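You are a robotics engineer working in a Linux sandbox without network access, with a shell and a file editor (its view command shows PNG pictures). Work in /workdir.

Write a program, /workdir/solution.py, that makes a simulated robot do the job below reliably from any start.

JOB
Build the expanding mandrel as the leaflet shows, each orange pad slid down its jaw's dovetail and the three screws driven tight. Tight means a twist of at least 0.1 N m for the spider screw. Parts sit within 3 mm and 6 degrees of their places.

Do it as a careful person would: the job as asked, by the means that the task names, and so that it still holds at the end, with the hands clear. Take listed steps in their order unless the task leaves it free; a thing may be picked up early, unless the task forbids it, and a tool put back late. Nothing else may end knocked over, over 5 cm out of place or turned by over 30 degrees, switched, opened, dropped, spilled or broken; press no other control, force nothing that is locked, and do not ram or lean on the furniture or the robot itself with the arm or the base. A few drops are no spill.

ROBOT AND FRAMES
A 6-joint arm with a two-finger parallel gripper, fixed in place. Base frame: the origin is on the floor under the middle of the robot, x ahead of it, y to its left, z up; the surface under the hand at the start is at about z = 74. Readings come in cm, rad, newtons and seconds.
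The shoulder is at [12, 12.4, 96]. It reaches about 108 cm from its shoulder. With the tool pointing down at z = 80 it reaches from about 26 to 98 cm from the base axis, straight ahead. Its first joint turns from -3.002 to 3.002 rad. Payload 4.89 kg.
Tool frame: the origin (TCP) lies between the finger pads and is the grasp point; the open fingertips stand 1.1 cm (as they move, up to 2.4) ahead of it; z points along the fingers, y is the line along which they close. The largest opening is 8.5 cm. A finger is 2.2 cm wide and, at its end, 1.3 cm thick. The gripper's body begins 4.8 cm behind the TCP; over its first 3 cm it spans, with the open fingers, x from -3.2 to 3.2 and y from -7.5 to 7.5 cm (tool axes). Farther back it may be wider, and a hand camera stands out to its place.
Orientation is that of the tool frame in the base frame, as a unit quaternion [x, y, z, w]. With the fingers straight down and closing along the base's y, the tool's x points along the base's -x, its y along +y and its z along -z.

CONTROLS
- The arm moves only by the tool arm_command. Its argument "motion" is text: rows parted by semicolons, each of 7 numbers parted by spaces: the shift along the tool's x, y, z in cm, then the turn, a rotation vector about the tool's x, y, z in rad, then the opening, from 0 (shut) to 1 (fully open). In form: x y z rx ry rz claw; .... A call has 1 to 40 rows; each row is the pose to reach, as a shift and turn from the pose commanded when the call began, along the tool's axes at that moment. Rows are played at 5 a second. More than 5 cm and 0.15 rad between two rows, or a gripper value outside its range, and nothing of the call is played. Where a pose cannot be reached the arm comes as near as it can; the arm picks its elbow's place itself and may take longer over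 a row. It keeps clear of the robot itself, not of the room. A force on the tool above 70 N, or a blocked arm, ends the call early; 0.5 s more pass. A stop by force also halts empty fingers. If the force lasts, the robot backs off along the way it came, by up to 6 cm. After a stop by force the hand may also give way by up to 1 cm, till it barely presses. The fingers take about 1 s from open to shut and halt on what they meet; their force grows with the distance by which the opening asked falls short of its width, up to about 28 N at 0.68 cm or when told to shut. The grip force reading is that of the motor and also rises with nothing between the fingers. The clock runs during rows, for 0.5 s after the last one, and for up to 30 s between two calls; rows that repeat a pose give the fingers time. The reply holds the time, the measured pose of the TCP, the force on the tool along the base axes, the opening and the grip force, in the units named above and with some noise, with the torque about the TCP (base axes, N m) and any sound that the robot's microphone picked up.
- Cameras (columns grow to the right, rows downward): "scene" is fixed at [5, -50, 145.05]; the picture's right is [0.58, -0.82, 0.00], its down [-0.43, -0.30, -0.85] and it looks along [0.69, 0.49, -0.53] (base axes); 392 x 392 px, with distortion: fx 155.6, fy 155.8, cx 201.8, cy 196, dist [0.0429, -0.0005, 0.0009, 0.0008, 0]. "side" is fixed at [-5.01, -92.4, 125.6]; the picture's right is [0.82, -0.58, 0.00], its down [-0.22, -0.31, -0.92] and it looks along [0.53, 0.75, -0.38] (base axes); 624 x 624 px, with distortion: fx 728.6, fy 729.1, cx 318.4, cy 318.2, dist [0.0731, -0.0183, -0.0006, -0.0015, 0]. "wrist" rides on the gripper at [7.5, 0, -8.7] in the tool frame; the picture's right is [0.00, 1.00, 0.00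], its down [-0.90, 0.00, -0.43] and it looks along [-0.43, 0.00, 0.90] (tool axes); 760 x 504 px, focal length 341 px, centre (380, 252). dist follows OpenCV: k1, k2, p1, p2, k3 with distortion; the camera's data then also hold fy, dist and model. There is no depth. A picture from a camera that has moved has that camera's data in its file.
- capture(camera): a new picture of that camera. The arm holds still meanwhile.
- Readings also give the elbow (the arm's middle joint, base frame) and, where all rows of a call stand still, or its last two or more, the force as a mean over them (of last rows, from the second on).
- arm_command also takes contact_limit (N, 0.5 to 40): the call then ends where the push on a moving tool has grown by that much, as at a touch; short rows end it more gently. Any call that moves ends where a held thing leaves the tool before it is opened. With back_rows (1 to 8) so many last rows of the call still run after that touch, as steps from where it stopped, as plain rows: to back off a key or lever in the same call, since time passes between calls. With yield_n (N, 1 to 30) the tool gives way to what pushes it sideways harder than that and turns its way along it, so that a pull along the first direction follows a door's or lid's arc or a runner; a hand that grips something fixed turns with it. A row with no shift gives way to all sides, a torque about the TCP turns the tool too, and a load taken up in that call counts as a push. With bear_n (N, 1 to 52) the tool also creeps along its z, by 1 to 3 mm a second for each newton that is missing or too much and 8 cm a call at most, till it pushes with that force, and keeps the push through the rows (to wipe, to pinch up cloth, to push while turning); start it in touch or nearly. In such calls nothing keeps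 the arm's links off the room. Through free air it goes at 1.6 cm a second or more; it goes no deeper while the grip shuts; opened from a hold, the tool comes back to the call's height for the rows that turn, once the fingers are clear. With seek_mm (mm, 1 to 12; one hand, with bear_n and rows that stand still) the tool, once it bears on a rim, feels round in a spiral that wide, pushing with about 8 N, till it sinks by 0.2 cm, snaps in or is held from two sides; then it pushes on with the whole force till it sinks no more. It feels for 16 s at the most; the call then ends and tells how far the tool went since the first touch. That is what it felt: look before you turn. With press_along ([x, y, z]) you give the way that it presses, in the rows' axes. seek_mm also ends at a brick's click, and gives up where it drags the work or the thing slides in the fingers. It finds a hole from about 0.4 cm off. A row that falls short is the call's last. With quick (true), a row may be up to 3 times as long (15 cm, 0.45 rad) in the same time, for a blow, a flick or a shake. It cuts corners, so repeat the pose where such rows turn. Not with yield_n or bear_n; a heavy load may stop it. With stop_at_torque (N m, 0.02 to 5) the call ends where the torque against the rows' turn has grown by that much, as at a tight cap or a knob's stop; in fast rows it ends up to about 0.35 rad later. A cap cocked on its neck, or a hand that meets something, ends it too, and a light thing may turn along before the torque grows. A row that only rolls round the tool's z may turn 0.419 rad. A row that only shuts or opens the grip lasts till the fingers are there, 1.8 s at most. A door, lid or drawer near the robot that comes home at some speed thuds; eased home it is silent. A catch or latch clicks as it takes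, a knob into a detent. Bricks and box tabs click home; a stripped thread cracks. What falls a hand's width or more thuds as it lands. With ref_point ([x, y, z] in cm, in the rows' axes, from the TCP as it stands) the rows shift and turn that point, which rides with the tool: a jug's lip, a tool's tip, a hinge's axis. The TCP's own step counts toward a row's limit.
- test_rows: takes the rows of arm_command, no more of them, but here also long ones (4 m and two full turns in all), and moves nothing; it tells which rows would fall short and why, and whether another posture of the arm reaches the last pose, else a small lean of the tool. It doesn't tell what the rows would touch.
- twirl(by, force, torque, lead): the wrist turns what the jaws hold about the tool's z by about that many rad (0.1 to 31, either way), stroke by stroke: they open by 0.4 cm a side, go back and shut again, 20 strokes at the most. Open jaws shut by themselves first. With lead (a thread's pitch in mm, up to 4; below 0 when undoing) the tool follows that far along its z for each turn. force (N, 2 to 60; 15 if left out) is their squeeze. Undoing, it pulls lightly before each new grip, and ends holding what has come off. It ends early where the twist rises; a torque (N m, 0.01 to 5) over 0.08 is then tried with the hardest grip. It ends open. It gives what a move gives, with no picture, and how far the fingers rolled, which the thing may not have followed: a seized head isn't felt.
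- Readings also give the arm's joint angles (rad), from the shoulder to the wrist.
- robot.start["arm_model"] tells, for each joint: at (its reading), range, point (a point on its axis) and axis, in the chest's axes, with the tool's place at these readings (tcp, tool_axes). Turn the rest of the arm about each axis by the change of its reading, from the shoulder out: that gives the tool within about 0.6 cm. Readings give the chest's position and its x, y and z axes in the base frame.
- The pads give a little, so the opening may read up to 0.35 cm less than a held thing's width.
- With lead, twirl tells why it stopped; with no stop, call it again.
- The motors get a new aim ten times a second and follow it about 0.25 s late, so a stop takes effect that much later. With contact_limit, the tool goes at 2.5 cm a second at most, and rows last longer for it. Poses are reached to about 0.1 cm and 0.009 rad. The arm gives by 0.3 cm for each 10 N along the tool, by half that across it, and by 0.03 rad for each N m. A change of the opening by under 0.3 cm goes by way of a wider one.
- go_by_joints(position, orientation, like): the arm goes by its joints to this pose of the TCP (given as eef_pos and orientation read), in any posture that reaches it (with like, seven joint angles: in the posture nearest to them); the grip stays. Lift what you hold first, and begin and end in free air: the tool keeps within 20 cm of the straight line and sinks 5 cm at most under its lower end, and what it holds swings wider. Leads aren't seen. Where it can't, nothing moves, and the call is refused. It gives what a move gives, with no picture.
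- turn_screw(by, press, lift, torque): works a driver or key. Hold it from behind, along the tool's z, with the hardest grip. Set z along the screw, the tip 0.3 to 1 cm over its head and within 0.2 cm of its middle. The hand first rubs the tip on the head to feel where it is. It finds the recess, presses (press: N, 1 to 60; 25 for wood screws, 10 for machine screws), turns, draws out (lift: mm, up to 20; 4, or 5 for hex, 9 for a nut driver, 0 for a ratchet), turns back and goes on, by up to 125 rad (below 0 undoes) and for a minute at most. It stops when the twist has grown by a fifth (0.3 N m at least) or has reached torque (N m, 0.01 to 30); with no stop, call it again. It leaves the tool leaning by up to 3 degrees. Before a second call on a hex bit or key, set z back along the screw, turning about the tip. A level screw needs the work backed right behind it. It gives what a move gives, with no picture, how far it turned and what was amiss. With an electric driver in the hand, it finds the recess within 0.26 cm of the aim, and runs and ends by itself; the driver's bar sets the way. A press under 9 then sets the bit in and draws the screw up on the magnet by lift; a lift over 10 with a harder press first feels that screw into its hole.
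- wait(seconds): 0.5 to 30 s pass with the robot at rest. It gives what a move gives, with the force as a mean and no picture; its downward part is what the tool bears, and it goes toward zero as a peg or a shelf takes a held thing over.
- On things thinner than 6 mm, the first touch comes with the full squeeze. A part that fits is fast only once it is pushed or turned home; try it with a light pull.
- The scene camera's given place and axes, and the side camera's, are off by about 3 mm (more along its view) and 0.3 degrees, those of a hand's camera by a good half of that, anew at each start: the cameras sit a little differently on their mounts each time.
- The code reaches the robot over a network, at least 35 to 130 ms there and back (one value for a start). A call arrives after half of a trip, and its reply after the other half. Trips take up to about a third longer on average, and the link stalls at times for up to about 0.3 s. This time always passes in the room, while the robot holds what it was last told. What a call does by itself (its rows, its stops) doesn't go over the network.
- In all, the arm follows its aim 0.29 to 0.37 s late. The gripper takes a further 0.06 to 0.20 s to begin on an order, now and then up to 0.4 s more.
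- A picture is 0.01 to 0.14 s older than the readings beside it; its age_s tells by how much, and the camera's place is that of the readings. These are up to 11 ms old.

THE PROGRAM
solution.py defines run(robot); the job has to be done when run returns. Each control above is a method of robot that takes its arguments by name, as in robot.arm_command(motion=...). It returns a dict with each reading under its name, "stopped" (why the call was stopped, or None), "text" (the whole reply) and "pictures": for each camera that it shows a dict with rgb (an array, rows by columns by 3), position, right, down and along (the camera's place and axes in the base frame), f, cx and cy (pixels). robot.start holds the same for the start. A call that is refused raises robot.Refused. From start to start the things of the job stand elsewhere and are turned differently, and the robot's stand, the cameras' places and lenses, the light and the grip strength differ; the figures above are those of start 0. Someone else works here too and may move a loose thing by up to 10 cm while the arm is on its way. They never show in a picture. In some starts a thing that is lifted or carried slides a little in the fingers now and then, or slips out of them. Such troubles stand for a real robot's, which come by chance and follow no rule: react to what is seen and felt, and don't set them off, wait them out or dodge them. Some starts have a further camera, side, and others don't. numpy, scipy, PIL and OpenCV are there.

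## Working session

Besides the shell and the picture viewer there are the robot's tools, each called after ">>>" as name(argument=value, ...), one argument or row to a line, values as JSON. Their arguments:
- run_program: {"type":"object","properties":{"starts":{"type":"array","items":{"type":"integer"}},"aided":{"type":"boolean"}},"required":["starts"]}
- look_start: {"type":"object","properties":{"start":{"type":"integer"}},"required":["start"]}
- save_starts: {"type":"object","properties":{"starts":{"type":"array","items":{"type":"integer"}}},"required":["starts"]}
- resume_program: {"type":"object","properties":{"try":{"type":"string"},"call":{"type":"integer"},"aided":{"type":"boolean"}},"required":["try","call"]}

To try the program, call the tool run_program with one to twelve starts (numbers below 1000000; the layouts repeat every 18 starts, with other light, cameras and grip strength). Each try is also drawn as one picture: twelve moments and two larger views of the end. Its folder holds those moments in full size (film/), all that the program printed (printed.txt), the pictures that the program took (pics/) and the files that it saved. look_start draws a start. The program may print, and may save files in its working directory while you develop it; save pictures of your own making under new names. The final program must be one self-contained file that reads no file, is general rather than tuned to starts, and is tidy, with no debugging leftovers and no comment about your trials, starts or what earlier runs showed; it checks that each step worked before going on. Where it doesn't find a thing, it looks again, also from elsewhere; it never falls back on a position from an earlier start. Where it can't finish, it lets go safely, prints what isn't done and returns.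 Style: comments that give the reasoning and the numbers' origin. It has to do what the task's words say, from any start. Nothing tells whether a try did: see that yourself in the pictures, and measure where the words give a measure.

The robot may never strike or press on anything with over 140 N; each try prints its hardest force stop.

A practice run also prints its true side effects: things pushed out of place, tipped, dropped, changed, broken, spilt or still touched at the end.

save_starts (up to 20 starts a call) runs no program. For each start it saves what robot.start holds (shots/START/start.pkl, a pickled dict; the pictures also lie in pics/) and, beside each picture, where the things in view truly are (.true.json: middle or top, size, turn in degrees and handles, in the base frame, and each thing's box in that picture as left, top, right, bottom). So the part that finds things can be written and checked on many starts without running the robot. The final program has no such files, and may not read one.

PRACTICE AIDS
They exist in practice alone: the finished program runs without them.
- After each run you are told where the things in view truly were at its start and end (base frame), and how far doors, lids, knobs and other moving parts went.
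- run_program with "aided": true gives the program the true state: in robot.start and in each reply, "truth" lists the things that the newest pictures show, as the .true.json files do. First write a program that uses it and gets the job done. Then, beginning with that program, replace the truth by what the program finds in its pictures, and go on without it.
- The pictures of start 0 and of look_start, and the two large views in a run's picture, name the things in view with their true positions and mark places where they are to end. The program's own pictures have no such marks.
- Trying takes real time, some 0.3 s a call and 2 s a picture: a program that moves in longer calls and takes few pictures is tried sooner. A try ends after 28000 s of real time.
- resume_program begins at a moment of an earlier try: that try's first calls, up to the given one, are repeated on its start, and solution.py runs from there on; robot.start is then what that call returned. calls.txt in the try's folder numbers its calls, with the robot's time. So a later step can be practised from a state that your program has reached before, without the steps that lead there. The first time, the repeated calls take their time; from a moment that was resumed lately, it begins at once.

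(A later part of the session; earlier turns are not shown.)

```bash
cd /workdir; cat src/00_head.py src/10_shapes.py src/20_vision.py
```

```text
"""Build the expanding mandrel: spring, six jaws, six pads, cone, spider, three screws.

The wrist camera finds every thing by matching a solid model of it to the picture. The same
solids serve to plan grasps and paths that keep clear of the neighbours. Each part is looked at
again just before it is gripped, is lowered into its place by feel, and is checked in a picture.

Lengths are in cm, angles in rad, forces in N. A pose is a 4 x 4 matrix in the robot's base frame.
"""
import heapq
from collections import namedtuple
from functools import lru_cache
from itertools import product

import cv2
import numpy as np
from scipy.ndimage import gaussian_filter
from scipy.spatial import ConvexHull
from scipy.spatial.transform import Rotation

TABLE = 74.0  # height of the work surface, as the task gives it
EX, EY, UP = np.eye(3)


class Failure(Exception):
    """A step that can't be finished."""


# ---------------------------------------------------------------------------------------------
# Poses
# ---------------------------------------------------------------------------------------------

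def unit(v):
    return v / (np.linalg.norm(v, axis=-1, keepdims=True) + 1e-12)


def wrap(angle):
    return (angle + np.pi) % (2 * np.pi) - np.pi


def turn(vector):
    """The matrix of a rotation vector."""
    return cv2.Rodrigues(np.asarray(vector, float))[0]


def turn_vector(matrix):
    return Rotation.from_matrix(matrix).as_rotvec()


def pose(position=(0, 0, 0), axes=np.eye(3)):
    matrix = np.eye(4)
    matrix[:3, :3], matrix[:3, 3] = axes, position
    return matrix


def level(x, y, z, yaw=0.0):
    """The pose at a point that is turned about the vertical alone."""
    return pose((x, y, z), turn(yaw * UP))


def spins(frame, count):
    """Copies of a pose, evenly turned round its own z axis."""
    return [frame @ level(0, 0, 0, 2 * np.pi * k / count) for k in range(count)]


def shifted(frame, shift):
    return pose(frame[:3, 3] + shift, frame[:3, :3])


def inverse(frame):
    return pose(-frame[:3, :3].T @ frame[:3, 3], frame[:3, :3].T)


def apply(frame, points):
    return np.asarray(points, float) @ frame[:3, :3].T + frame[:3, 3]


def distance(a, b):
    """The level distance between the origins of two poses."""
    return np.linalg.norm(a[:2, 3] - b[:2, 3])


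def tool_axes(yaw, pitch=0.0):
    """Fingers down with the camera toward `yaw`; `pitch` swings them away from the camera."""
    return turn(yaw * UP) @ np.diag([1.0, -1.0, -1.0]) @ turn(-pitch * EY)


def tool_angles(frame):
    """The yaw and pitch of a tool pose whose fingers close along a level line."""
    yaw = np.arctan2(frame[0, 1], -frame[1, 1])
    return yaw, np.arctan2(-frame[:2, 2] @ (np.cos(yaw), np.sin(yaw)), -frame[2, 2])


def angle_between(a, b):
    """By how much two poses are turned against each other."""
    return np.arccos(np.clip((np.trace(a[:3, :3].T @ b[:3, :3]) - 1) / 2, -1, 1))


# ---------------------------------------------------------------------------------------------
# Solid models. The sizes were measured on the parts, by close pictures and by touch.
# ---------------------------------------------------------------------------------------------

def box(x0, x1, y0, y1, z0, z1):
    return np.array(list(product((x0, x1), (y0, y1), (z0, z1))), float)


def prism(outline, z0, z1):
    return np.array([(x, y, z) for x, y in outline for z in (z0, z1)], float)


def circle(radius, z, x=0.0, y=0.0, sides=20):
    angles = 2 * np.pi * np.arange(sides) / sides
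    radius *= 1 + (np.pi / sides) ** 2 / 3  # so that the polygon has that radius on average
    return np.column_stack([x + radius * np.cos(angles), y + radius * np.sin(angles),
                            np.full(sides, z)])


def cylinder(radius, z0, z1, x=0.0, y=0.0, sides=20):
    return np.vstack([circle(radius, z, x, y, sides) for z in (z0, z1)])


def around(points, count, start=0.0):
    """Copies of the points, evenly spaced round the z axis."""
    return [points @ turn((start + 2 * np.pi * k / count) * UP).T for k in range(count)]


def line_samples(a, b, spacing):
    """Rows of point and direction along a line."""
    count = max(1, round(np.linalg.norm(b - a) / spacing))
    share = (np.arange(count)[:, None] + 0.5) / count
    return np.hstack([a + share * (b - a), np.tile(unit(b - a), (count, 1))])


class Shape:
    """A union of convex solids, each given by its corners, with its origin under its middle.

    marks:  closed lines on its faces that show in a picture, such as the rims of holes.
    vague:  solids that take up room but whose edges and colour are no good for measuring.
    colour: its colour class (see View); if `shiny`, only faces that look up show it.
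    spin:   the turn about its z after which it looks the same, 0 for a round thing.
    downs:  for each way in which it can lie, the rough direction that then points down.
    """

    def __init__(self, solids, marks=(), vague=(), colour='grey', shiny=False,
                 spin=2 * np.pi, downs=(-UP,)):
        self.colour, self.shiny, self.spin = colour, shiny, spin
        self.solids = list(solids) + list(vague)
        self.corners = np.vstack(self.solids)
        self.middle = (self.corners.min(0) + self.corners.max(0)) / 2
        self.radius = np.linalg.norm(self.corners - self.middle, axis=1).max()
        spacing = np.clip(self.radius / 12, 0.1, 0.4)
        planes, faces, edges, skeleton = [], [], [], [self.corners]
        for index, corners in enumerate(self.solids):
            hull = ConvexHull(corners)
            skeleton += [samples[:, :3] for samples in self._edge_samples(hull, 0.7)]
            first = np.unique(hull.equations.round(4) + 0.0, axis=0, return_index=True)[1]
            planes.append(hull.equations[first])
            faces.append(self._face_numbers(index, planes[-1]))
            if index < len(solids):
                edges += self._edge_samples(hull, spacing)
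        self.planes, self.skeleton = np.vstack(planes), np.vstack(skeleton)
        self.faces = np.unique(np.concatenate(faces), return_inverse=True)[1]
        self.starts = np.cumsum([0] + [len(p) for p in planes])
        self.first_vague = self.starts[len(solids)]
        plain = sum(len(e) for e in edges)
        edges += [line_samples(a, b, spacing) for m in marks for a, b in zip(m, np.roll(m, 1, 0))]
        self.edges = np.vstack(edges)
        self.is_mark = np.arange(len(self.edges)) >= plain
        self.rests = [self._rest(unit(np.array(down, float))) for down in downs]

    @staticmethod
    def _face_numbers(index, planes):
        """One number for planes that coincide, and one for all facets of a rounded wall."""
        alike = (planes[:, :3] @ planes[:, :3].T > np.cos(0.35)).sum(1) > 1
        return [-1 - index if rounded else abs(hash(tuple(plane.round(3))))
                for plane, rounded in zip(planes, alike)]

    @staticmethod
    def _edge_samples(hull, spacing):
        samples = []
        for i, neighbours in enumerate(hull.neighbors):
            for k, j in enumerate(neighbours):
                if i < j and hull.equations[i, :3] @ hull.equations[j, :3] < 1 - 1e-6:
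                    a, b = hull.points[np.delete(hull.simplices[i], k)]
                    samples.append(line_samples(a, b, spacing))
        return samples

    def _rest(self, down):
        """The pose in which it lies on z = 0 with the nearest flat of its hull down."""
        flats = ConvexHull(self.corners).equations
        flat = flats[np.argmax(flats[:, :3] @ down)]
        axis = np.cross(flat[:3], -UP)
        axis = unit(axis) if np.linalg.norm(axis) > 1e-6 else EY
        axes = turn(axis * np.arccos(np.clip(-flat[2], -1, 1)))
        middle = axes @ self.middle if flat[2] > -0.99 else np.zeros(3)
        return pose((-middle[0], -middle[1], -flat[3]), axes)

    def cast(self, origin, rays):
        """For rays from one point: how many ray lengths to the surface, and which plane it is."""
        rate = (self.planes[:, :3] @ rays.T).astype(np.float32)
        rate[abs(rate) < 1e-9] = 1e-9
        reach = -(self.planes[:, :3] @ origin + self.planes[:, 3]).astype(np.float32)[:, None] / rate
        entry, leave = np.where(rate < 0, reach, -np.inf), np.where(rate > 0, reach, np.inf)
        depth, plane = np.full(len(rays), np.inf), np.full(len(rays), -1)
        for a, b in zip(self.starts, self.starts[1:]):
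            near = entry[a:b].max(0)
            hit = (near < leave[a:b].min(0)) & (near < depth) & (near > 0)
            depth[hit], plane[hit] = near[hit], a + entry[a:b, hit].argmax(0)
        return depth, plane

    def clearance(self, points):
        """A lower bound on each point's distance from the shape; negative inside it."""
        heights = self.planes[:, :3] @ points.T + self.planes[:, 3:]
        return np.maximum.reduceat(heights, self.starts[:-1]).min(0)


# Heights over the table and radii of the mandrel's base. Its x axis points at a post.
PLATE, RIM, POST, SPINDLE = 2.6, 3.27, 8.48, 10.7
PLATE_RADIUS, POST_RADIUS = 9.97, 7.0
JAW_RADIUS = 6.43  # a jaw's middle has play from 6.29 to 6.57 in its pocket
LEDGE = 0.8  # the step on a jaw on which its pad comes to rest
LUG = 0.8  # height of the lugs by which the base and the driver's block are bolted down
EYE = 0.6  # thickness of the spider's arms
HOLDER, BIT_TO_TOP = 6.9, 22.1  # height of the driver's block, and the driver's length


def _pad_solids():
    arc = [(np.sqrt(100 - y * y) - 9, y) for y in np.linspace(-2.1, 2.1, 7)]
    back = prism(arc + [(-0.3, 2.1), (-0.3, -2.1)], 0, 3.4)
    lip = prism([(-1, 0.51), (-1, 2.1), (-0.3, 2.1), (-0.3, 0.91)], 0, 3.4)
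    return [back, lip, lip * (1, -1, 1)]


def _jaw_solids():
    body = np.array([(x, y, z) for x, z in ((-2.6, 0), (-1.64, 4.2), (1.36, 4.2), (1.36, 0))
                     for y in (-1.18, 1.18)])
    rail = np.array([(x, s * y, z) for s in (-1, 1) for x, y, z in (
        (1.36, 0.35, LEDGE), (2.05, 0.75, LEDGE), (1.36, 0.35, 3.5), (2.05, 0.75, 3.5),
        (1.36, 0.15, 4.1), (1.85, 0.45, 4.1))])
    return [body, box(1.36, 2.6, -1.18, 1.18, 0, LEDGE), rail]


# The plate stands 1.4 cm off the bench, so low things can reach under its edge.
_PLATE, _UNDER_PLATE = cylinder(PLATE_RADIUS, 1.4, PLATE, sides=60), cylinder(9.3, 0, 1.4)

SHAPES = {
    'plate': Shape([_PLATE], vague=[_UNDER_PLATE], shiny=True, spin=0),
    'base': Shape(
        [_PLATE] + around(cylinder(0.67, PLATE, POST, POST_RADIUS), 3),
        marks=around(circle(0.38, POST, POST_RADIUS), 3) + [circle(0.46, SPINDLE)],
        vague=[_UNDER_PLATE, cylinder(0.68, PLATE, SPINDLE, sides=10),
               box(-1.4, 1.4, -12.5, 12.5, 0, LUG), box(-0.6, 0.6, -11.9, 11.9, 0, 1.05)]
        + around(box(3.4, 9.75, -1.55, 1.55, PLATE, RIM), 6, np.pi / 6), shiny=True),  # pockets
    'holder': Shape([box(-3.5, 3.5, -5.25, 5.25, 0, HOLDER)], marks=[circle(0.45, HOLDER)],
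                    vague=[box(-1.4, 1.4, -7.75, 7.75, 0, LUG)], colour='wood', spin=np.pi),
    'driver': Shape(
        [prism([(s * x, t * y) for x, y in ((2.2, 1.7), (1.9, 2.05)) for s in (-1, 1)
                for t in (-1, 1)], 12.0, BIT_TO_TOP - 0.15)],
        vague=[box(-3.2, 2.1, -0.6, 0.6, 9.6, 11.2), cylinder(1.3, 8.5, 12, sides=8),
               cylinder(0.35, 0, 8.5, sides=6)],  # bar, chuck and bit
        colour='yellow', downs=(-UP, EX)),  # lying on -x would push the bar's red end in
    'leaflet': Shape([np.array([(x, y, z) for x, z in ((0, 0), (15, 27), (17, 27), (17, 0))
                                for y in (-21, 21)], float)]),
    'wall': Shape([box(18, 24, -70, 70, 0, 90)]),  # in the leaflet's frame: the bench's back
    'strip': Shape([box(-6.5, 6.5, -1.5, 1.5, 0, 1)], spin=np.pi),
    'spring': Shape([cylinder(1.22, 0, 1.8)], colour='green', spin=0, downs=(-UP, EX)),
    'jaw': Shape(_jaw_solids(), shiny=True, downs=(-UP, EY, -EY, -EX, (1, 0, 0.2), UP)),
    'pad': Shape(_pad_solids(), colour='orange', downs=(-UP, -EX, EX, EY)),
    'cone': Shape([np.vstack([circle(4.05, 0, sides=36), circle(4.5, 2.24, sides=36)]),
                   cylinder(1.8, 2.24, 4.0)], marks=[circle(0.75, 4.0)], shiny=True, spin=0),
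    'spider': Shape(
        [cylinder(1.7, 0, 1.8)] + around(box(1, 6.6, -0.77, 0.77, 0, EYE), 3)
        + around(cylinder(0.95, 0, EYE, POST_RADIUS), 3),
        marks=[circle(0.76, 1.8)], colour='blue', spin=2 * np.pi / 3),
    'screw': Shape([np.vstack([cylinder(0.53, 1.4, 1.7), circle(0.42, 1.8)]),
                    cylinder(0.28, 0, 1.4)], spin=0, downs=(-UP, (1, 0, -0.2))),
}

FULLY_OPEN = 8.5
GAPS = (0, 1.1, 2.4, 3.4, 4.2, 6, 7.3, FULLY_OPEN)


def tip_depth(gap):
    """How far the fingertips stand ahead of the TCP; the fingers swing back as they open."""
    return np.interp(gap, GAPS, (2.38, 2.43, 2.4, 2.31, 2.22, 1.87, 1.53, 1.1))


@lru_cache(maxsize=None)
def hand_shape(gap):
    """The gripper at an opening, in the tool frame."""
    half, tip = gap / 2, tip_depth(gap)
    link = np.interp(gap, GAPS, (-0.25, -0.44, -0.75, -1.05, -1.35, -2.1, -2.8, -3.5))
    finger = [box(-1.1, 1.1, half, half + 0.65, tip - 0.6, tip),
              box(-1.1, 1.1, half, half + 1.3, tip - 3.8, tip - 0.6),
              box(-1.3, 1.3, half + 0.3, half + 3.2, -5, tip - 3.3),
              box(-1.95, 1.95, half, half + 1.6, -5, tip - 3.75),
              box(-0.5, 0.5, half + 2.4, half + 3.95, -5, link)]
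    body = [box(-1, 1, -7.5, 7.5, -9.5, -4.8), box(-0.7, 0.7, 5.9, 7.5, -4.8, -3.5),
            box(-0.7, 0.7, -7.5, -5.9, -4.8, -3.5), box(-3.2, 3.2, -3.8, 3.8, -10, -4.8),
            cylinder(4, -20, -10, sides=8), box(-5.5, -3, -1.8, 1.8, -12, -8.4),
            box(3, 10, -2.3, 2.3, -13, -8.4)]  # the last is the camera
    return Shape(finger + [solid * (1, -1, 1) for solid in finger] + body)


class Thing:
    """A shape at a pose. `sight` tells how well it was seen, `tries` how often it was tackled."""

    def __init__(self, kind, frame, shape=None):
        self.kind, self.pose, self.shape = kind, frame, shape or SHAPES[kind]
        self.sight, self.tries = 0.0, 0

    @property
    def middle(self):
        return apply(self.pose, self.shape.middle)

    @property
    def bottom(self):
        return apply(self.pose, self.shape.corners)[:, 2].min()

    @property
    def rest(self):
        """The number of the way in which it lies; 0 is upright."""
        return np.argmax([rest[2, :3] @ self.pose[2, :3] - 0.3 * (k == 0)
                          for k, rest in enumerate(self.shape.rests)])

    def at(self, frame):
        return Thing(self.kind, frame, self.shape)

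    def grounded(self):
        """A copy that is raised or lowered till it touches the bench."""
        return self.at(shifted(self.pose, (TABLE - self.bottom) * UP))

    def gap(self, other):
        """How near it comes to another thing; negative if it reaches into it."""
        points = apply(inverse(other.pose) @ self.pose, self.shape.skeleton)
        return other.shape.clearance(points).min()

    def cast(self, origin, rays):
< truncated lines 338-394 >
...ee."""
        pixels = np.clip(self.project(points), 0, self.size - 1).astype(int)
        return self.free[pixels[..., 1], pixels[..., 0]]

    def scale(self, points):
        """Pixels to the cm at these points."""
        return self.f / np.maximum(np.linalg.norm(points - self.position, axis=-1), 1.0)

    def pixel_grid(self, step=1):
        return np.dstack(np.meshgrid(*[np.arange(step / 2, n, step) for n in self.size]))

    def unhidden(self, hand):
        """The pixels that are more than 8 px from the hand and 4 px from the border."""
        pixels = self.pixel_grid(4)
        plane = hand.cast(self.position, self.rays(pixels.reshape(-1, 2)))[1]
        free = cv2.erode(np.uint8(plane.reshape(pixels.shape[:2]) < 0), np.ones((5, 5)))
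        free[[0, -1]] = free[:, [0, -1]] = 0
        return cv2.resize(free, tuple(map(int, self.size)), interpolation=cv2.INTER_NEAREST) > 0


def log_colours(rgb):
    """Lightness, warmth (red against blue) and greenness. As logs, they only shift with the light."""
    red, green, blue = np.log(cv2.GaussianBlur(np.float32(rgb), (0, 0), 0.8) + 4).transpose(2, 0, 1)
    return green, red - blue, green - (red + blue) / 2


class View(Camera):
    """A picture with its camera, and its pixels sorted into colour classes."""

    def __init__(self, picture, tint, free=None, mount_error=np.zeros(6)):
        self.picture, self.given = picture, camera_pose(picture)
        super().__init__(picture, self.given, free)
        self.correct(mount_error)
        self.rgb = cv2.GaussianBlur(picture['rgb'].astype(np.float32), (0, 0), 0.5)
        classes = self._sort_colours(*log_colours(picture['rgb']), tint)
        self.classes = {name: mask & self.free for name, mask in classes.items()}

    def correct(self, mount_error):
        """Allow for the shift and turn by which the camera sits off its given place."""
        frame = self.given @ pose(mount_error[:3], turn(mount_error[3:]))
        self.position, self.axes = frame[:3, 3], frame[:3, :3]

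    def _sort_colours(self, light, warm, green, tint):
        """Colours are taken against the table's own, so the camera's cast drops out."""
        tan = (abs(warm - tint) < 0.09) & (abs(green) < 0.1) & (light > 3.7) & self.free

        def against_table(values, usual):
            """The values less those of the table nearby; lamps tint it unevenly."""
            typical = np.median(values[tan]) if tan.mean() > 0.01 else usual
            small = [cv2.GaussianBlur(cv2.resize(a.astype(np.float32), None, fx=1 / 8, fy=1 / 8,
                                                 interpolation=cv2.INTER_AREA), (0, 0), 5)
                     for a in ((values - typical) * tan, tan)]
            return values - typical - cv2.resize(small[0] / (small[1] + 0.02), values.shape[::-1])

        lit = self.rgb.max(2) > 23  # darker pixels are too grainy to have a colour
        warm, green = against_table(warm, tint), against_table(green, 0.0)
        self.warm, self.light = warm, against_table(light, np.median(light))
        # The spring is hollow and open between its coils, so its outline is filled in.
        coils = cv2.morphologyEx(np.uint8((green > 0.16) & (warm < 0.1) & lit), cv2.MORPH_CLOSE,
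                                 np.ones((5, 5)))
        for outline in cv2.findContours(coils, cv2.RETR_EXTERNAL, cv2.CHAIN_APPROX_SIMPLE)[0]:
            cv2.fillConvexPoly(coils, cv2.convexHull(outline), 1)
        plain = coils == 0
        # Typical warmth against the table: steel -0.3, spider -0.8, pads 1.2, the block 0.4.
        return {
            'table': plain & (abs(warm) < 0.1) & (abs(green) < 0.05) & (abs(self.light + 0.1) < 0.6),
            'grey': plain & (warm < -0.11) & (warm > -0.6) & (abs(green) < 0.13),
            'blue': (warm < -0.55) & (green < 0.15) & (self.light > -0.5),
            'green': ~plain,
            'orange': (warm > 0.6) & (green < -0.05),
            'wood': (warm > 0.15) & (warm < 0.9) & (green > -0.05) & (green < 0.16) & lit,
            'yellow': (warm > 0.7) & (green > 0.16) & lit,
        }

    @staticmethod
    def sample(image, pixels, method=cv2.INTER_LINEAR):
        grid = (pixels - 0.5).astype(np.float32).reshape(len(pixels), -1, 2)
        values = cv2.remap(np.asarray(image, np.float32), grid, None, method)
        return values.reshape(pixels.shape[:-1] + image.shape[2:])

    def cover(self, things, margin=0.0):
        """The pixels that the things cover, with a margin in cm."""
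        mask = np.zeros(self.rgb.shape[:2], np.uint8)
        for thing in things:
            width = max(1, round(2 * margin * self.scale(thing.middle)))
            for corners in thing.shape.solids:
                pixels = np.clip(self.project(apply(thing.pose, corners)) - 0.5, -8000, 8000)
                outline = cv2.convexHull(np.round(pixels).astype(np.int32))
                cv2.fillConvexPoly(mask, outline, 1)
                cv2.polylines(mask, [outline], True, 1, min(width, 60))
        return mask > 0


def seen_edges(view, thing, others=()):
    """Points and directions on those edges of the thing that this view shows plainly."""
    shape = thing.shape
    points, along = apply(thing.pose, shape.edges[:, :3]), shape.edges[:, 3:] @ thing.pose[:3, :3].T
    keep = view.shows(points) & ~hidden((thing, *others), view.position, points)
    points, along, is_mark = points[keep], along[keep], shape.is_mark[keep]
    pixels = view.project(points)
    tangent = view.project(points + 0.01 * along) - pixels
    normal = unit(tangent[:, ::-1] * (-1, 1))
    # An edge is plain if it bounds the coloured area, or parts two faces that are both 3 px wide.
    probes = pixels + np.array([-3, -0.4, 0.4, 3])[:, None, None] * normal
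    plane = thing.cast(view.position, view.rays(probes.reshape(-1, 2)))[1].reshape(4, -1)
    face, coloured = np.where(plane < 0, -1, shape.faces[plane]), thing.shows_colour(plane)
    wide = (face[0] == face[1]) & (face[2] == face[3]) & (face[1] != face[2])
    bounds = (coloured[0] == coloured[1]) & (coloured[2] == coloured[3]) & (coloured[1] != coloured[2])
    keep = (wide | bounds | is_mark) & (np.linalg.norm(tangent, axis=1) > 0.003 * view.scale(thing.middle))
    return points[keep], normal[keep], (bounds | is_mark)[keep]


def match_edges(view, points, normal, reach):
    """How many px along its normal the picture's edge lies from each point, and how strong."""
    offsets = np.arange(-reach - 0.5, reach + 0.51, 0.25)
    side = normal[:, ::-1] * (-1, 1)
    pixels = (view.project(points)[:, None, None] + offsets[:, None, None] * normal[:, None, None]
              + np.array([-1, 0, 1])[:, None] * side[:, None, None])
    profile = view.sample(view.rgb, pixels, cv2.INTER_CUBIC).mean(2)
    slope, offsets = np.linalg.norm(profile[:, 4:] - profile[:, :-4], axis=2), offsets[2:-2]
    before, here, after = slope[:, :-2], slope[:, 1:-1], slope[:, 2:]
    peaks = here * (here >= before) * (here > after) * np.exp(-(offsets[1:-1] / reach) ** 2)
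    best = np.arange(len(points)), peaks.argmax(1)
    before, here, after = before[best], here[best], after[best]
    between = np.clip((before - after) / np.minimum(2 * (before + after - 2 * here), -1e-6), -1, 1)
    # Grain makes steps of up to 4 grey levels a pixel; from 20 on an edge counts in full.
    strength = np.clip((here - 4) / 16, 0, 1) * (peaks[best] > 0)
    return offsets[1:-1][best[1]] + 0.25 * between, strength


def edge_equations(view, thing, reach, others):
    """Misses in px, their weights, and their rates with a motion of the thing or the camera."""
    points, normal, sure = seen_edges(view, thing, others)
    if not len(points):
        return np.zeros(0), np.zeros(0), np.zeros((0, 6)), np.zeros((0, 6)), np.zeros(0)
    miss, strength = match_edges(view, points, normal, reach)
    local = (points - view.position) @ view.axes
    rate = np.column_stack([normal, -(normal * local[:, :2]).sum(1) / local[:, 2]])
    rate *= view.f / local[:, 2:]
    world = rate @ view.axes.T
    worth = np.where(sure, 1.0, 0.35)
    return (miss, strength * worth, np.hstack([world, np.cross(points - thing.middle, world)]),
            -np.hstack([rate, np.cross(local, rate)]), worth)


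def robust_solve(rates, miss, weight, reach, stiffness, offset=0.0):
    """Least squares that discount outliers; `stiffness` holds `offset` + result near zero."""
    step = np.zeros(rates.shape[1])
    for k in range(8):
        spread = max(0.35, reach / (1 + k))
        trust = weight / (1 + ((miss - rates @ step) / spread) ** 2)
        step = np.linalg.solve(rates.T @ (rates * trust[:, None]) + np.diag(stiffness),
                               rates.T @ (trust * miss) - stiffness * offset)
    return step


def moved(thing, motion):
    """The thing's pose after a shift and a turn about its middle."""
    return pose(thing.middle + motion[:3], turn(motion[3:])) @ shifted(thing.pose, -thing.middle)


def all_equations(views, thing, reach, others):
    return map(np.concatenate, zip(*[edge_equations(view, thing, reach, others) for view in views]))


def fit(views, thing, reach, others=(), freedom=ON_TABLE):
    """Move the thing, by about `reach` cm at most, onto the edges that the pictures show.

    Returns the share of its edges that are then borne out.
    """
    wide = max(2.0, reach * max(view.scale(thing.middle) for view in views))
    for px in (wide, max(2.0, wide * 0.6), max(1.5, wide * 0.3), 1.5):
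        miss, weight, rates, _, worth = all_equations(views, thing, px, others)
        if len(miss) < 8:
            return 0.0
        step = robust_solve(rates @ freedom, miss, weight, px, np.full(freedom.shape[1], 20.0))
        thing.pose = moved(thing, freedom @ step)
    return (weight * (abs(miss - rates @ freedom @ step) < 1)).sum() / worth.sum()


def calibrate(views, base, others, error):
    """The camera's mounting error, with the base's pose, from views of it from several sides."""
    # The mount is good to about 2 mm and 0.2 degrees; an edge to about 1 px.
    stiffness = np.r_[np.ones(3), np.full(3, 1 / 0.2 ** 2), np.full(3, 1 / 0.0035 ** 2)]
    for px in (7, 5, 3, 2, 1.5, 1.5):
        miss, weight, rates, camera, _ = all_equations(views, base, px, others)
        step = robust_solve(np.hstack([rates @ ON_TABLE, camera]), miss, weight, px, stiffness,
                            np.r_[np.zeros(3), error])
        base.pose, error = moved(base, ON_TABLE @ step[:3]), error + step[3:]
        for view in views:
            view.correct(error)
    return error


def plane_grid(middle, half, count):
    """A square of points on the level through `middle`; rows run along y, columns along x."""
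    steps = np.linspace(-half, half, count)
    return middle + steps[None, :, None] * EX + steps[:, None, None] * EY


def footprint(view, thing, grid):
    """Where on the grid the thing appears at all, and where it is sure to show its colour."""
    plane = thing.cast(view.position, grid.reshape(-1, 3) - view.position)[1].reshape(grid.shape[:2])
    return plane >= 0, thing.shows_colour(plane), plane


def agreement(view, thing, evidence):
    """Of the area where the thing should show its colour, the shares that bear it out, that speak
    against it and that can't tell (evidence 1, -1 and 0); and that colour's share round about."""
    grid = plane_grid(thing.middle, thing.shape.radius * 1.3 + 0.3, 44)
    whole, sure, _ = footprint(view, thing, grid)
    seen = view.sample(evidence, view.project(grid), cv2.INTER_NEAREST)
    inner, outer = (cv2.dilate(whole.astype(np.uint8), np.ones((n, n))) > 0 for n in (3, 7))
    return [part[area].sum() / max(area.sum(), 1) for part, area in (
        (seen == 1, sure), (seen == -1, sure), (seen == 0, sure), (seen == 1, outer & ~inner))]


def unevenness(view, thing, grid, known):
    """How much the picture's colour varies within each face of the thing, and round it."""
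    plane = footprint(view, thing, grid)[2]
    face = np.where(plane < 0, 0, thing.shape.faces[plane] + 1)[known]
    pixels = view.project(grid)
    total = 0.0
    for image, weight in ((view.light, 1.0), (view.warm, 3.0)):
        values = view.sample(image, pixels)[known]
        means = np.bincount(face, values) / np.maximum(np.bincount(face), 1)
        total += weight * abs(values - means[face]).mean()
    return total


def search(view, kind, rests, near, span, evidence, others):
    """The pose on the table, within `span` of a point, in which that kind best explains the view.

    Every way of lying and every turn is slid over the colour evidence; the best few are fitted
    to the edges, and the one whose faces then part the picture most cleanly is returned.
    """
    shape = SHAPES[kind]
    cell, size = shape.radius / 13, 16
    spread = int(np.ceil(span / cell))
    candidates = []
    for lying in rests:
        height = TABLE + apply(lying, shape.middle)[2]
        middle = np.array([*near[:2], height])
        grid = plane_grid(middle, size * cell, 2 * size + 1)
        area = view.project(plane_grid(middle, (size + spread) * cell, 2 * (size + spread) + 1))
        seen = view.sample(evidence, area)
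        period = shape.spin if abs(lying[2, 2]) > 0.99 else 2 * np.pi
        for yaw in np.arange(0, max(period, 0.1), np.pi / 18):
            thing = Thing(kind, level(0, 0, TABLE, yaw) @ lying)
            thing.pose = shifted(thing.pose, middle - thing.middle)
            whole, sure, _ = footprint(view, thing, grid)
            band = (cv2.dilate(whole.astype(np.uint8), np.ones((5, 5))) > 0) & ~whole
            gain = np.float32(sure + 0.6 * (whole & ~sure) - 0.5 * band)
            score = (cv2.matchTemplate(np.maximum(seen, 0), gain, cv2.TM_CCORR)
                     + cv2.matchTemplate(np.minimum(seen, 0), np.float32(sure), cv2.TM_CCORR))
            _, best, _, (i, j) = cv2.minMaxLoc(score)
            thing.pose = shifted(thing.pose, np.array([i - spread, j - spread, 0]) * cell)
            candidates.append((best, thing))
    candidates.sort(key=lambda c: -c[0])
    top, distinct = candidates[0][0], []
    for score, thing in candidates:
        if score > 0.7 * top and len(distinct) < 10 and not any(
                t.rest == thing.rest and angle_between(t.pose, thing.pose) < 0.45
                for t in distinct):
            distinct.append(thing)
    if not distinct:
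        return None, 0.0
    grid = plane_grid(distinct[0].middle, shape.radius * 1.2, 64)
    known = view.sample(abs(evidence), view.project(grid), cv2.INTER_NEAREST) == 1
    if known.sum() < 200:
        return None, 0.0
    support = np.array([fit([view], thing, 2 * cell, others) for thing in distinct])
    uneven = np.array([unevenness(view, thing, grid, known) for thing in distinct])
    # Parts are laid out upright, so another way of lying has to do clearly better.
    merit = support - 2 * np.log(uneven) - [0.15 * (thing.rest > 0) for thing in distinct]
    return distinct[merit.argmax()], support[merit.argmax()]
```

```bash
cd /workdir; tail -n 22 src/10_shapes.py; head -n 42 src/20_vision.py; cat src/25_fallen.py src/30_world.py
```

```text
    def cast(self, origin, rays):
        return self.shape.cast(apply(inverse(self.pose), origin), rays @ self.pose[:3, :3])

    def shows_colour(self, plane):
        """Which of these planes (-1: none) are sure to show the colour of the shape."""
        rise = self.shape.planes[:, :3] @ self.pose[2, :3]
        return (plane >= 0) & (plane < self.shape.first_vague) & (
            (rise[plane] > 0.9) | (not self.shape.shiny))


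def hidden(things, eye, points):
    """Which of the points lie behind one of the things, as seen from the eye."""
    rays, behind = points - eye, np.zeros(len(points), bool)
    directions = unit(rays)
    for thing in things:
        toward = thing.middle - eye
        near = toward @ toward - (directions @ toward) ** 2 < thing.shape.radius ** 2
        if near.any():
            behind[near] |= thing.cast(eye, rays[near])[0] < 0.996
    return behind


# ---------------------------------------------------------------------------------------------
# Pictures, and models matched to them
# ---------------------------------------------------------------------------------------------

FREE = np.eye(6)  # the three shifts and three turns of a thing
ON_TABLE = FREE[:, [0, 1, 5]]  # those that are open to a thing that lies flat


def camera_pose(picture):
    axes = np.column_stack([picture['right'], picture['down'], picture['along']])
    return pose(picture['position'], Rotation.from_matrix(axes).as_matrix())


class Camera:
    """A camera's lens at a pose. `free` marks the pixels that the hand doesn't hide."""

    def __init__(self, picture, frame, free=None):
        self.f, self.centre = picture['f'], np.array([picture['cx'], picture['cy']])
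        self.size = np.array(picture['rgb'].shape[1::-1])
        self.free = np.pad(np.ones(self.size[::-1] - 2, bool), 1) if free is None else free
        self.position, self.axes = frame[:3, 3], frame[:3, :3]

    def project(self, points):
        local = (points - self.position) @ self.axes
        return self.centre + self.f * local[..., :2] / np.maximum(local[..., 2:], 0.5)

    def rays(self, pixels):
        flat = (np.asarray(pixels, float) - self.centre) / self.f
        return np.concatenate([flat, np.ones_like(flat[..., :1])], -1) @ self.axes.T

    def on_plane(self, pixels, z):
        rays = self.rays(pixels)
        return self.position + rays * (z - self.position[2]) / np.minimum(rays[..., 2:], -0.05)

    def shows(self, points):
        """Which points fall on free pixels; those at the border are not free."""
        pixels = np.clip(self.project(points), 0, self.size - 1).astype(int)
        return self.free[pixels[..., 1], pixels[..., 0]]

    def scale(self, points):
        """Pixels to the cm at these points."""
        return self.f / np.maximum(np.linalg.norm(points - self.position, axis=-1), 1.0)
# ---------------------------------------------------------------------------------------------
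# A part that has fallen onto the base. Steel on steel has no colour to go by, and it may lie at
# any slant, so it is found by what has changed since earlier pictures from the same places.
# ---------------------------------------------------------------------------------------------

def changes(before, after):
    """Between two pictures from one place: up to 1 where they differ, and 0 where the hand is.

    Elsewhere it is only -0.5, since steel on steel may look much as before.
    """
    source = before.project(after.on_plane(after.pixel_grid(), TABLE + RIM))
    old, new = np.log(before.sample(before.rgb, source) + 12), np.log(after.rgb + 12)
    known = after.free & (before.sample(before.free, source) > 0.99)
    old += np.median((new - old)[known], axis=0)  # the exposure may have changed
    # Edges may have moved by a pixel, and grain stays under 10 %. What is darker may be a shadow.
    darker = (cv2.erode(old, np.ones((3, 3))) - new).max(2)
    brighter = (new - cv2.dilate(old, np.ones((3, 3)))).max(2)
    worth = np.where(brighter > 0.1, 1, np.clip(darker, 0, 1))
    return np.float32(np.where(opened(worth > 0.1, 4), worth, -0.5) * known)


def in_sight(view, things, points, slack=0.0):
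    """Which of very many points the view shows, and no thing hides by more than `slack`."""
    rays = view.rays(view.pixel_grid(2))
    depth = np.min([thing.cast(view.position, rays.reshape(-1, 3))[0] for thing in things], axis=0)
    depth = view.sample(np.minimum(depth, 1e3).reshape(rays.shape[:2]), view.project(points) / 2,
                        cv2.INTER_NEAREST)
    return view.shows(points) & ((points - view.position) @ view.axes[:, 2] < depth + slack)


class Hull:
    """The space over the base in small cells, each with the sum of all views' evidence for it."""

    def __init__(self, kind, evidence, base, others):
        self.kind, self.shape = kind, SHAPES[kind]
        self.cell = np.clip(self.shape.radius / 10, 0.2, 0.4)
        self.corner = base.pose[:3, 3] + (-14, -14, PLATE - self.cell)
        cells = np.indices(np.int32(np.array([28, 28, 11]) / self.cell))
        grid = self.corner + self.cell * np.moveaxis(cells, 0, -1)
        self.worth = sum(view.sample(image, view.project(grid)) * in_sight(view, others, grid)
                         for view, image in evidence)
        over_plate = np.linalg.norm((grid - base.middle)[..., :2], axis=3) < PLATE_RADIUS + 0.5
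        smooth = gaussian_filter(self.worth, 0.25 * self.shape.radius / self.cell) * over_plate
        self.peak = grid.reshape(-1, 3)[smooth.argmax()]
        self.is_empty = smooth.max() < 0.2  # a fifth of what one view can give
        self.worth[..., 0] = -1000  # nothing sinks into the plate

    def guesses(self):
        """Distinct poses that fill the best cells and lie low, by a climb from 600 random ones."""
        shape, random = self.shape, np.random.default_rng(0)
        inner = random.uniform(shape.corners.min(0), shape.corners.max(0), (3000, 3))
        inner = inner[shape.clearance(inner) < 0][:120] - shape.middle

        def scores(middles, turns):
            cells = (inner @ turns.as_matrix().swapaxes(1, 2) + middles[:, None] - self.corner)
            cells = np.clip(cells / self.cell + 0.5, 0, np.subtract(self.worth.shape, 1))
            filled = self.worth[tuple(cells.astype(int).T)].mean(0) / self.worth.max()
            return filled - 0.2 * np.maximum((middles[:, 2] - self.peak[2]) / shape.radius, -1)

        turns = Rotation.from_matrix([turn(random.uniform(-np.pi, np.pi) * UP) @ rest[:3, :3]
                                      for rest in shape.rests * (600 // len(shape.rests))])
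        middles = self.peak + random.normal(0, 0.25 * shape.radius, (600, 3))
        for step in np.geomspace(0.25, 0.03, 100):
            shift, twist = random.normal(0, step, (2, 600, 3))
            new = middles + shape.radius * shift, Rotation.from_rotvec(twist / 4) * turns
            better = scores(*new) > scores(middles, turns)
            middles[better], turns[better] = new[0][better], new[1][better]
        best, found = scores(middles, turns), []
        axes = slice(0 if shape.spin else 2, 3)  # those that tell two poses apart
        for k in np.argsort(-best)[:1 + (best > 0.6 * best.max()).sum()]:
            frame = pose(middles[k], turns[k].as_matrix()) @ pose(-shape.middle)
            if all(abs(frame - thing.pose)[:3, axes].max() > 0.4 for thing in found):
                found.append(Thing(self.kind, frame))
        return found[:30]


def refine(views, thing, others, freedom):
    """Fit a rough guess in three ever finer passes, and return the share of edges borne out."""
    size = max(thing.shape.radius, 1.5)
    return [fit(views, thing, share * size, others, freedom) for share in (0.2, 0.15, 0.1)][-1]


def best_guess(views, guesses, others):
    """Of pairs of support and thing, the thing that best explains the views, if any does."""
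    if not guesses:
        return None
    support, things = zip(*guesses)
    radius = things[0].shape.radius
    grid = plane_grid(things[np.argmax(support)].middle, 1.2 * radius, 64)
    known = [in_sight(view, others, grid, 0.5 * radius) for view in views]
    uneven = [sum(unevenness(view, thing, grid, area) * area.sum()
                  for view, area in zip(views, known) if area.any()) for thing in things]
    best = np.argmax(support - 2 * np.log(np.add(uneven, 1e-6)))
    return things[best] if support[best] > 0.45 else None


# ---------------------------------------------------------------------------------------------
# What is known of the bench
# ---------------------------------------------------------------------------------------------

PARTS = {'spring': 1, 'jaw': 6, 'pad': 6, 'cone': 1, 'spider': 1, 'screw': 3}  # in leaflet order

# For a patch of colour: the kinds that it may be, by the radius in cm of a circle that fits in.
SUSPECTS = (('grey', 'cone', 2.6, 7), ('grey', 'jaw', 0.8, 4), ('grey', 'strip', 1.1, 2.6),
            ('grey', 'screw', 0.25, 1), ('orange', 'pad', 0.5, 4), ('blue', 'spider', 0.9, 3),
            ('green', 'spring', 0.6, 2.5), ('yellow', 'driver', 1.2, 4))

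DOUBTFUL = 5  # after so many vain tries, a thing may be something else that looks like a part
LEANING = pose((0, 0, 0.18), turn(0.7 * EY))  # a screw with its neck on the edge of a lug

CELLS = plane_grid(np.array([0, 0, TABLE]), 130, 261)  # a map of the bench in cells of 1 cm


def on_map(values, points):
    """The values of a map of the bench under these points."""
    return View.sample(values, points[..., :2] - CELLS[0, 0, :2] + 0.5)


def find_bench(picture):
    """The bench's warmth and middle: it is the warmest plain area of 500 cm2 within reach."""
    camera, cells = Camera(picture, camera_pose(picture)), CELLS[::3, ::3]
    cells = cells[camera.shows(cells) & (abs(np.hypot(cells[..., 0], cells[..., 1]) - 70) < 35)]
    light, warm, green = (View.sample(image, camera.project(cells))
                          for image in log_colours(picture['rgb']))
    cells, warm = (values[(light > 3.7) & (abs(green) < 0.1)] for values in (cells, warm))
    if not len(warm):
        raise Failure('the bench is not to be seen')
    area = 9 * (abs(warm - warm[:, None]) < 0.04).sum(1)
    warmest = warm[area >= min(500, area.max())].max()
    tint = warm[np.argmax(area * (abs(warm - warmest) < 0.1))]
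    return tint, np.median(cells[abs(warm - tint) < 0.05], axis=0)


def largest_patch(mask):
    count, labels, stats, _ = cv2.connectedComponentsWithStats(np.uint8(mask))
    return labels == 1 + stats[1:, cv2.CC_STAT_AREA].argmax() if count > 1 else mask


def opened(mask, size):
    """The mask without whatever is narrower than `size`."""
    return cv2.morphologyEx(np.uint8(mask), cv2.MORPH_OPEN, np.ones((size, size))) > 0


def turn_driver(views, driver, ways):
    """Of that many turns about its length, take the one that has the bar's red end right."""
    def redness(frame):
        end = apply(frame, box(-2.9, -2.2, -0.3, 0.3, 10, 10.8))
        return sum(view.sample(view.classes['orange'], view.project(end)).sum() for view in views)

    driver.pose = max(spins(driver.pose, ways), key=redness)


class World:
    """The bench top, the fixed things on it, the parts that are fitted and those still loose."""

    def __init__(self):
        self.fixed, self.fitted, self.loose = {}, [], []
        self.bare = np.zeros(CELLS.shape[:2], bool)  # cells that were seen to be bench top
        self.inset = np.zeros(CELLS.shape[:2], np.float32)  # a cell's distance from the edge
        self.sight = np.zeros(CELLS.shape[:2])  # the best px to the cm at which a cell was seen

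    def things(self, but=()):
        return [t for t in (*self.fixed.values(), *self.fitted, *self.loose) if t not in but]

    def missing(self):
        known = [thing.kind for thing in self.things() if thing.tries < DOUBTFUL]
        return [kind for kind, count in {**PARTS, 'driver': 1}.items() if known.count(kind) < count]

    def add(self, thing):
        if thing.kind == 'driver' and not thing.rest:
            self.fixed['driver'] = thing
        else:
            self.loose.append(thing)

    def remove(self, thing):
        if thing in self.loose:
            self.loose.remove(thing)
        else:
            del self.fixed[thing.kind]

    def doubt(self, point, radius):
        """Count the bench round a point as not yet seen."""
        self.sight[np.linalg.norm(CELLS[..., :2] - point[:2], axis=2) < radius] = 0

    def room_left(self):
        """Each cell's distance from the nearest thing."""
        free = np.ones(self.bare.shape, np.uint8)
        for thing in self.things():
            for corners in thing.shape.solids:
                cells = np.round(apply(thing.pose, corners)[:, :2] - CELLS[0, 0, :2])
                cv2.fillConvexPoly(free, cv2.convexHull(np.int32(cells)), 0)
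        return cv2.distanceTransform(free, cv2.DIST_L2, 3)

    def map_bench(self, view):
        self.bare |= view.sample(view.classes['table'], view.project(CELLS)) > 0.9
        cells = np.argwhere(largest_patch(opened(self.bare, 3)))[:, ::-1]
        top = np.zeros(self.bare.shape, np.uint8)
        if len(cells):
            cv2.fillConvexPoly(top, cv2.convexHull(np.int32(cells)), 1)
        self.inset = cv2.distanceTransform(top, cv2.DIST_L2, 3)

    def evidence(self, view, colour, but=()):
        """For each pixel: 1 where it has that colour, -1 on bare bench, and -0.01 on anything else;
        but 0 off the bench and where a known thing may account for that colour."""
        on_bench = on_map(self.inset, view.on_plane(view.pixel_grid(4), TABLE)) > 1
        on_bench = cv2.resize(np.uint8(on_bench), view.free.shape[::-1]) > 0
        # Any thing may glint grey; the leaflet and the driver have many colours.
        alike = [thing for thing in self.things(but) if colour in ('grey', thing.shape.colour)
                 or thing.kind in ('leaflet', 'driver')]
        values = np.select([view.classes[colour], view.classes['table']], [1, -1], -0.01)
        return np.float32(values * (view.free & on_bench & ~view.cover(alike, 0.25)))

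    def may_lean(self, kind, point):
        """Whether this is a screw so near a lug that it may have tipped onto it."""
        lugs = [apply(self.fixed[name].pose, (0, side * y, 0)) for side in (-1, 1)
                for name, y in (('base', 11.3), ('holder', 6.5)) if name in self.fixed]
        return kind == 'screw' and any(np.linalg.norm((lug - point)[:2]) < 3.3 for lug in lugs)

    def match(self, view, kind, near, span, evidence, but=()):
        """A thing of that kind near a point and its merit, if the view bears one out."""
        by_lug = self.may_lean(kind, near)
        rests = SHAPES[kind].rests + [LEANING] * by_lug
        thing, support = search(view, kind, rests, near, span, evidence, self.things(but))
        if thing is None:
            return None, 0.0
        if kind == 'driver':
            turn_driver([view], thing, 4)
        share, against, masked, spill = agreement(view, thing, evidence)
        share += 0.25 * masked * by_lug  # against the lug, only its edges can speak for it
        thing.sight = view.scale(thing.middle) * share * min(1.0, support + 0.3)
        merit = support + share - 2 * spill  # 1.15 or more for parts, under 1 for slivers of edges
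        sound = merit > 1.05 and min(share, support) > 0.3 and against < 0.25 * (1 - masked)
        return (thing, merit - against) if sound else (None, 0.0)

    def settle(self, views, thing):
        """Fit a thing to views from several sides, as lying flat or as propped on another thing.

        False if they bear out neither.
        """
        others, shape, flat, slanted = self.things([thing]), thing.shape, [], []

        def gap(guess):
            return min(guess.gap(other) for other in others)

        for view in views:
            evidence = self.evidence(view, shape.colour, [thing])
            for rest in shape.rests + [LEANING] * self.may_lean(thing.kind, thing.middle):
                guess = search(view, thing.kind, [rest], thing.middle, 0.5 + 0.5 * shape.radius,
                               evidence, others)[0]
                if guess is not None and rest is LEANING:
                    slanted.append(guess)
                elif guess is not None:
                    flat.append((refine(views, guess, others, ON_TABLE), guess))
        flat.sort(key=lambda pair: -pair[0])
        for (_, guess), tilt in product(flat[:4], (0 * EX, EX, -EX, EY, -EY)):
            if gap(guess) < 1:
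                slanted.append(guess.at(moved(guess, np.r_[0, 0, 0, 0.4 * tilt])).grounded())
        # A free fit always does a little better, so it is marked down; and it needs a prop.
        slanted = [(refine(views, guess, others, FREE) - 0.08, guess) for guess in slanted]
        propped = [(support, guess.grounded()) for support, guess in slanted
                   if abs(guess.bottom - TABLE) < 0.4 and abs(gap(guess)) < 0.3]
        best = best_guess(views, [pair for pair in flat if gap(pair[1]) > -0.3] + propped, others)
        if best is not None:
            thing.pose, thing.sight = best.pose, max(view.scale(best.middle) for view in views)
        return best is not None

    def find_fixed(self, views, kind, least_radius):
        """The best match of a large thing in any of the views."""
        found = [(None, 0.0)]
        for view in views:
            evidence = self.evidence(view, SHAPES[kind].colour)
            found += [self.match(view, kind, middle, radius, evidence)
                      for middle, radius in self.patches(view, evidence > 0, 2)
                      if radius > least_radius]
        return max(found, key=lambda match: match[1])[0]

    @staticmethod
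    def patches(view, mask, limit):
        """Middle and radius of the largest circles that fit into the mask, one after another.

        The caller may clear more of the mask between two of them.
        """
        for _ in range(limit):
            depth = cv2.distanceTransform(
                cv2.morphologyEx(np.uint8(mask), cv2.MORPH_CLOSE, np.ones((3, 3))), cv2.DIST_L2, 3)
            _, px, _, pixel = cv2.minMaxLoc(depth)
            if px < 2.5:
                return
            middle = view.on_plane(np.add(pixel, 0.5), TABLE + 1.5)
            mask &= cv2.circle(np.ones(mask.shape, np.uint8), pixel, int(1.5 * px) + 1, 0, -1) > 0
            yield middle, px / view.scale(middle)

    def add_base(self, views):
        """Find the base's round plate; how it is turned is left for closer views."""
        plate = self.find_fixed(views, 'plate', 6)
        if plate is not None:
            self.fixed['base'] = Thing('base', plate.pose)
        return plate is not None

    def turn_base(self, views):
        """Turn the base till its posts match, and then by thirds till its dark blue lugs do."""
        base = self.fixed['base']

        def edges_met(frame):
            miss, weight, *_ = all_equations(views, base.at(frame), 3.0, ())
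            return weight[abs(miss) < 2].sum()

        def lug_warmth(frame):
            lugs = [apply(end, box(-0.7, 0.7, 11, 12.3, LUG, LUG)) for end in spins(frame, 2)]
            return max(np.median([view.sample(view.warm, view.project(lug)).mean()
                                  for view in views if view.shows(lug).all()] or [0]) for lug in lugs)

        base.pose = min(spins(max(spins(base.pose, 150)[:50], key=edges_met), 3), key=lug_warmth)

    def add_holder(self, views):
        """Find the block; the driver stands in it with its bit 0.5 cm over the bench."""
        holder = self.find_fixed(views, 'holder', 1.5)
        if holder is not None:
            self.fixed.update(holder=holder, driver=Thing('driver', shifted(holder.pose, 0.5 * UP)))
        return holder is not None

    def add_leaflet(self, views):
        """The leaflet covers the one large stretch that no view shows bare; a side is its foot."""
        covered = ~self.bare & (self.inset > 1) & (self.room_left() > 2)
        cells = np.float32(CELLS[largest_patch(opened(covered, 4))][:, :2])
        if len(cells) < 120:
            return False
        corners = cv2.approxPolyDP(cv2.convexHull(cells), 2.5, True)[:, 0].astype(float)
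        found = [(0.0, None)]
        for a, b in zip(corners, np.roll(corners, 1, 0)):
            along, length = unit(b - a), np.linalg.norm(b - a)
            back = along[::-1] * (-1, 1)
            back *= np.sign(back @ (corners.mean(0) - a))
            # Other things may hide one end of the foot, or lengthen it; the foot faces the robot.
            for foot in (a + 21 * along, b - 21 * along) * bool(length > 20 and back @ a > 0):
                leaflet = Thing('leaflet', level(*foot, TABLE, np.arctan2(back[1], back[0])))
                support = [fit(views, leaflet, reach, self.things()) for reach in (3.0, 1.5)][-1]
                found.append((support, leaflet))
        support, leaflet = max(found, key=lambda match: match[0])
        if support > 0.35:
            self.fixed.update(leaflet=leaflet, wall=Thing('wall', leaflet.pose))
        return support > 0.35

    def see(self, view):
        """Bring the list of loose things up to date with a picture."""
        for thing in list(self.loose):
            self._review(view, thing)
        for colour in dict.fromkeys(suspect[0] for suspect in SUSPECTS):
            self._discover(view, colour)
        self.map_bench(view)
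        # A cell counts as seen if a small part on it would stand out against the bare bench.
        covered = view.sample(view.cover(self.things(), 0.4), view.project(CELLS + 1.5 * UP))
        cells = (self.inset > 0) & view.shows(CELLS) & (covered == 0)
        self.sight[cells] = np.maximum(self.sight[cells], view.scale(CELLS[cells]))

    def _review(self, view, thing):
        """Forget a thing that has gone; measure it again if this view is clearly better."""
        if not view.shows(thing.middle):
            return
        evidence = self.evidence(view, thing.shape.colour, [thing])
        share, against, _, _ = agreement(view, thing, evidence)
        sight = view.scale(thing.middle) * share
        if against > 0.35 and view.scale(thing.middle) > 0.4 * thing.sight:
            self.loose.remove(thing)
        elif sight > 1.35 * thing.sight:
            better = self.match(view, thing.kind, thing.middle, 1.0, evidence, [thing])[0]
            if better is not None and better.sight > thing.sight:
                thing.pose, thing.sight = better.pose, better.sight

    def _discover(self, view, colour):
        evidence = self.evidence(view, colour)
        mask = evidence > 0
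        for middle, radius in self.patches(view, mask, 12):
            found = [self.match(view, kind, middle, 0.5 + 0.6 * SHAPES[kind].radius, evidence)
                     for shade, kind, low, high in SUSPECTS
                     if shade == colour and low < radius < high and view.scale(middle) > 6]
            thing = max(found, key=lambda match: match[1], default=(None,))[0]
            if thing is not None and self._admit(thing):
                evidence = self.evidence(view, colour)
                mask &= evidence > 0

    def _admit(self, thing):
        """Two things can't share a place: the larger or the better seen one is believed."""
        rivals = [other for other in self.things() if thing.gap(other) < -0.4
                  or thing.shape.clearance(apply(inverse(thing.pose), [other.middle]))[0] < 0]
        if any(other not in self.loose
               or other.sight * other.shape.radius > thing.sight * thing.shape.radius
               for other in rivals):
            return False
        self.loose = [other for other in self.loose if other not in rivals] + [thing]
        return True
```

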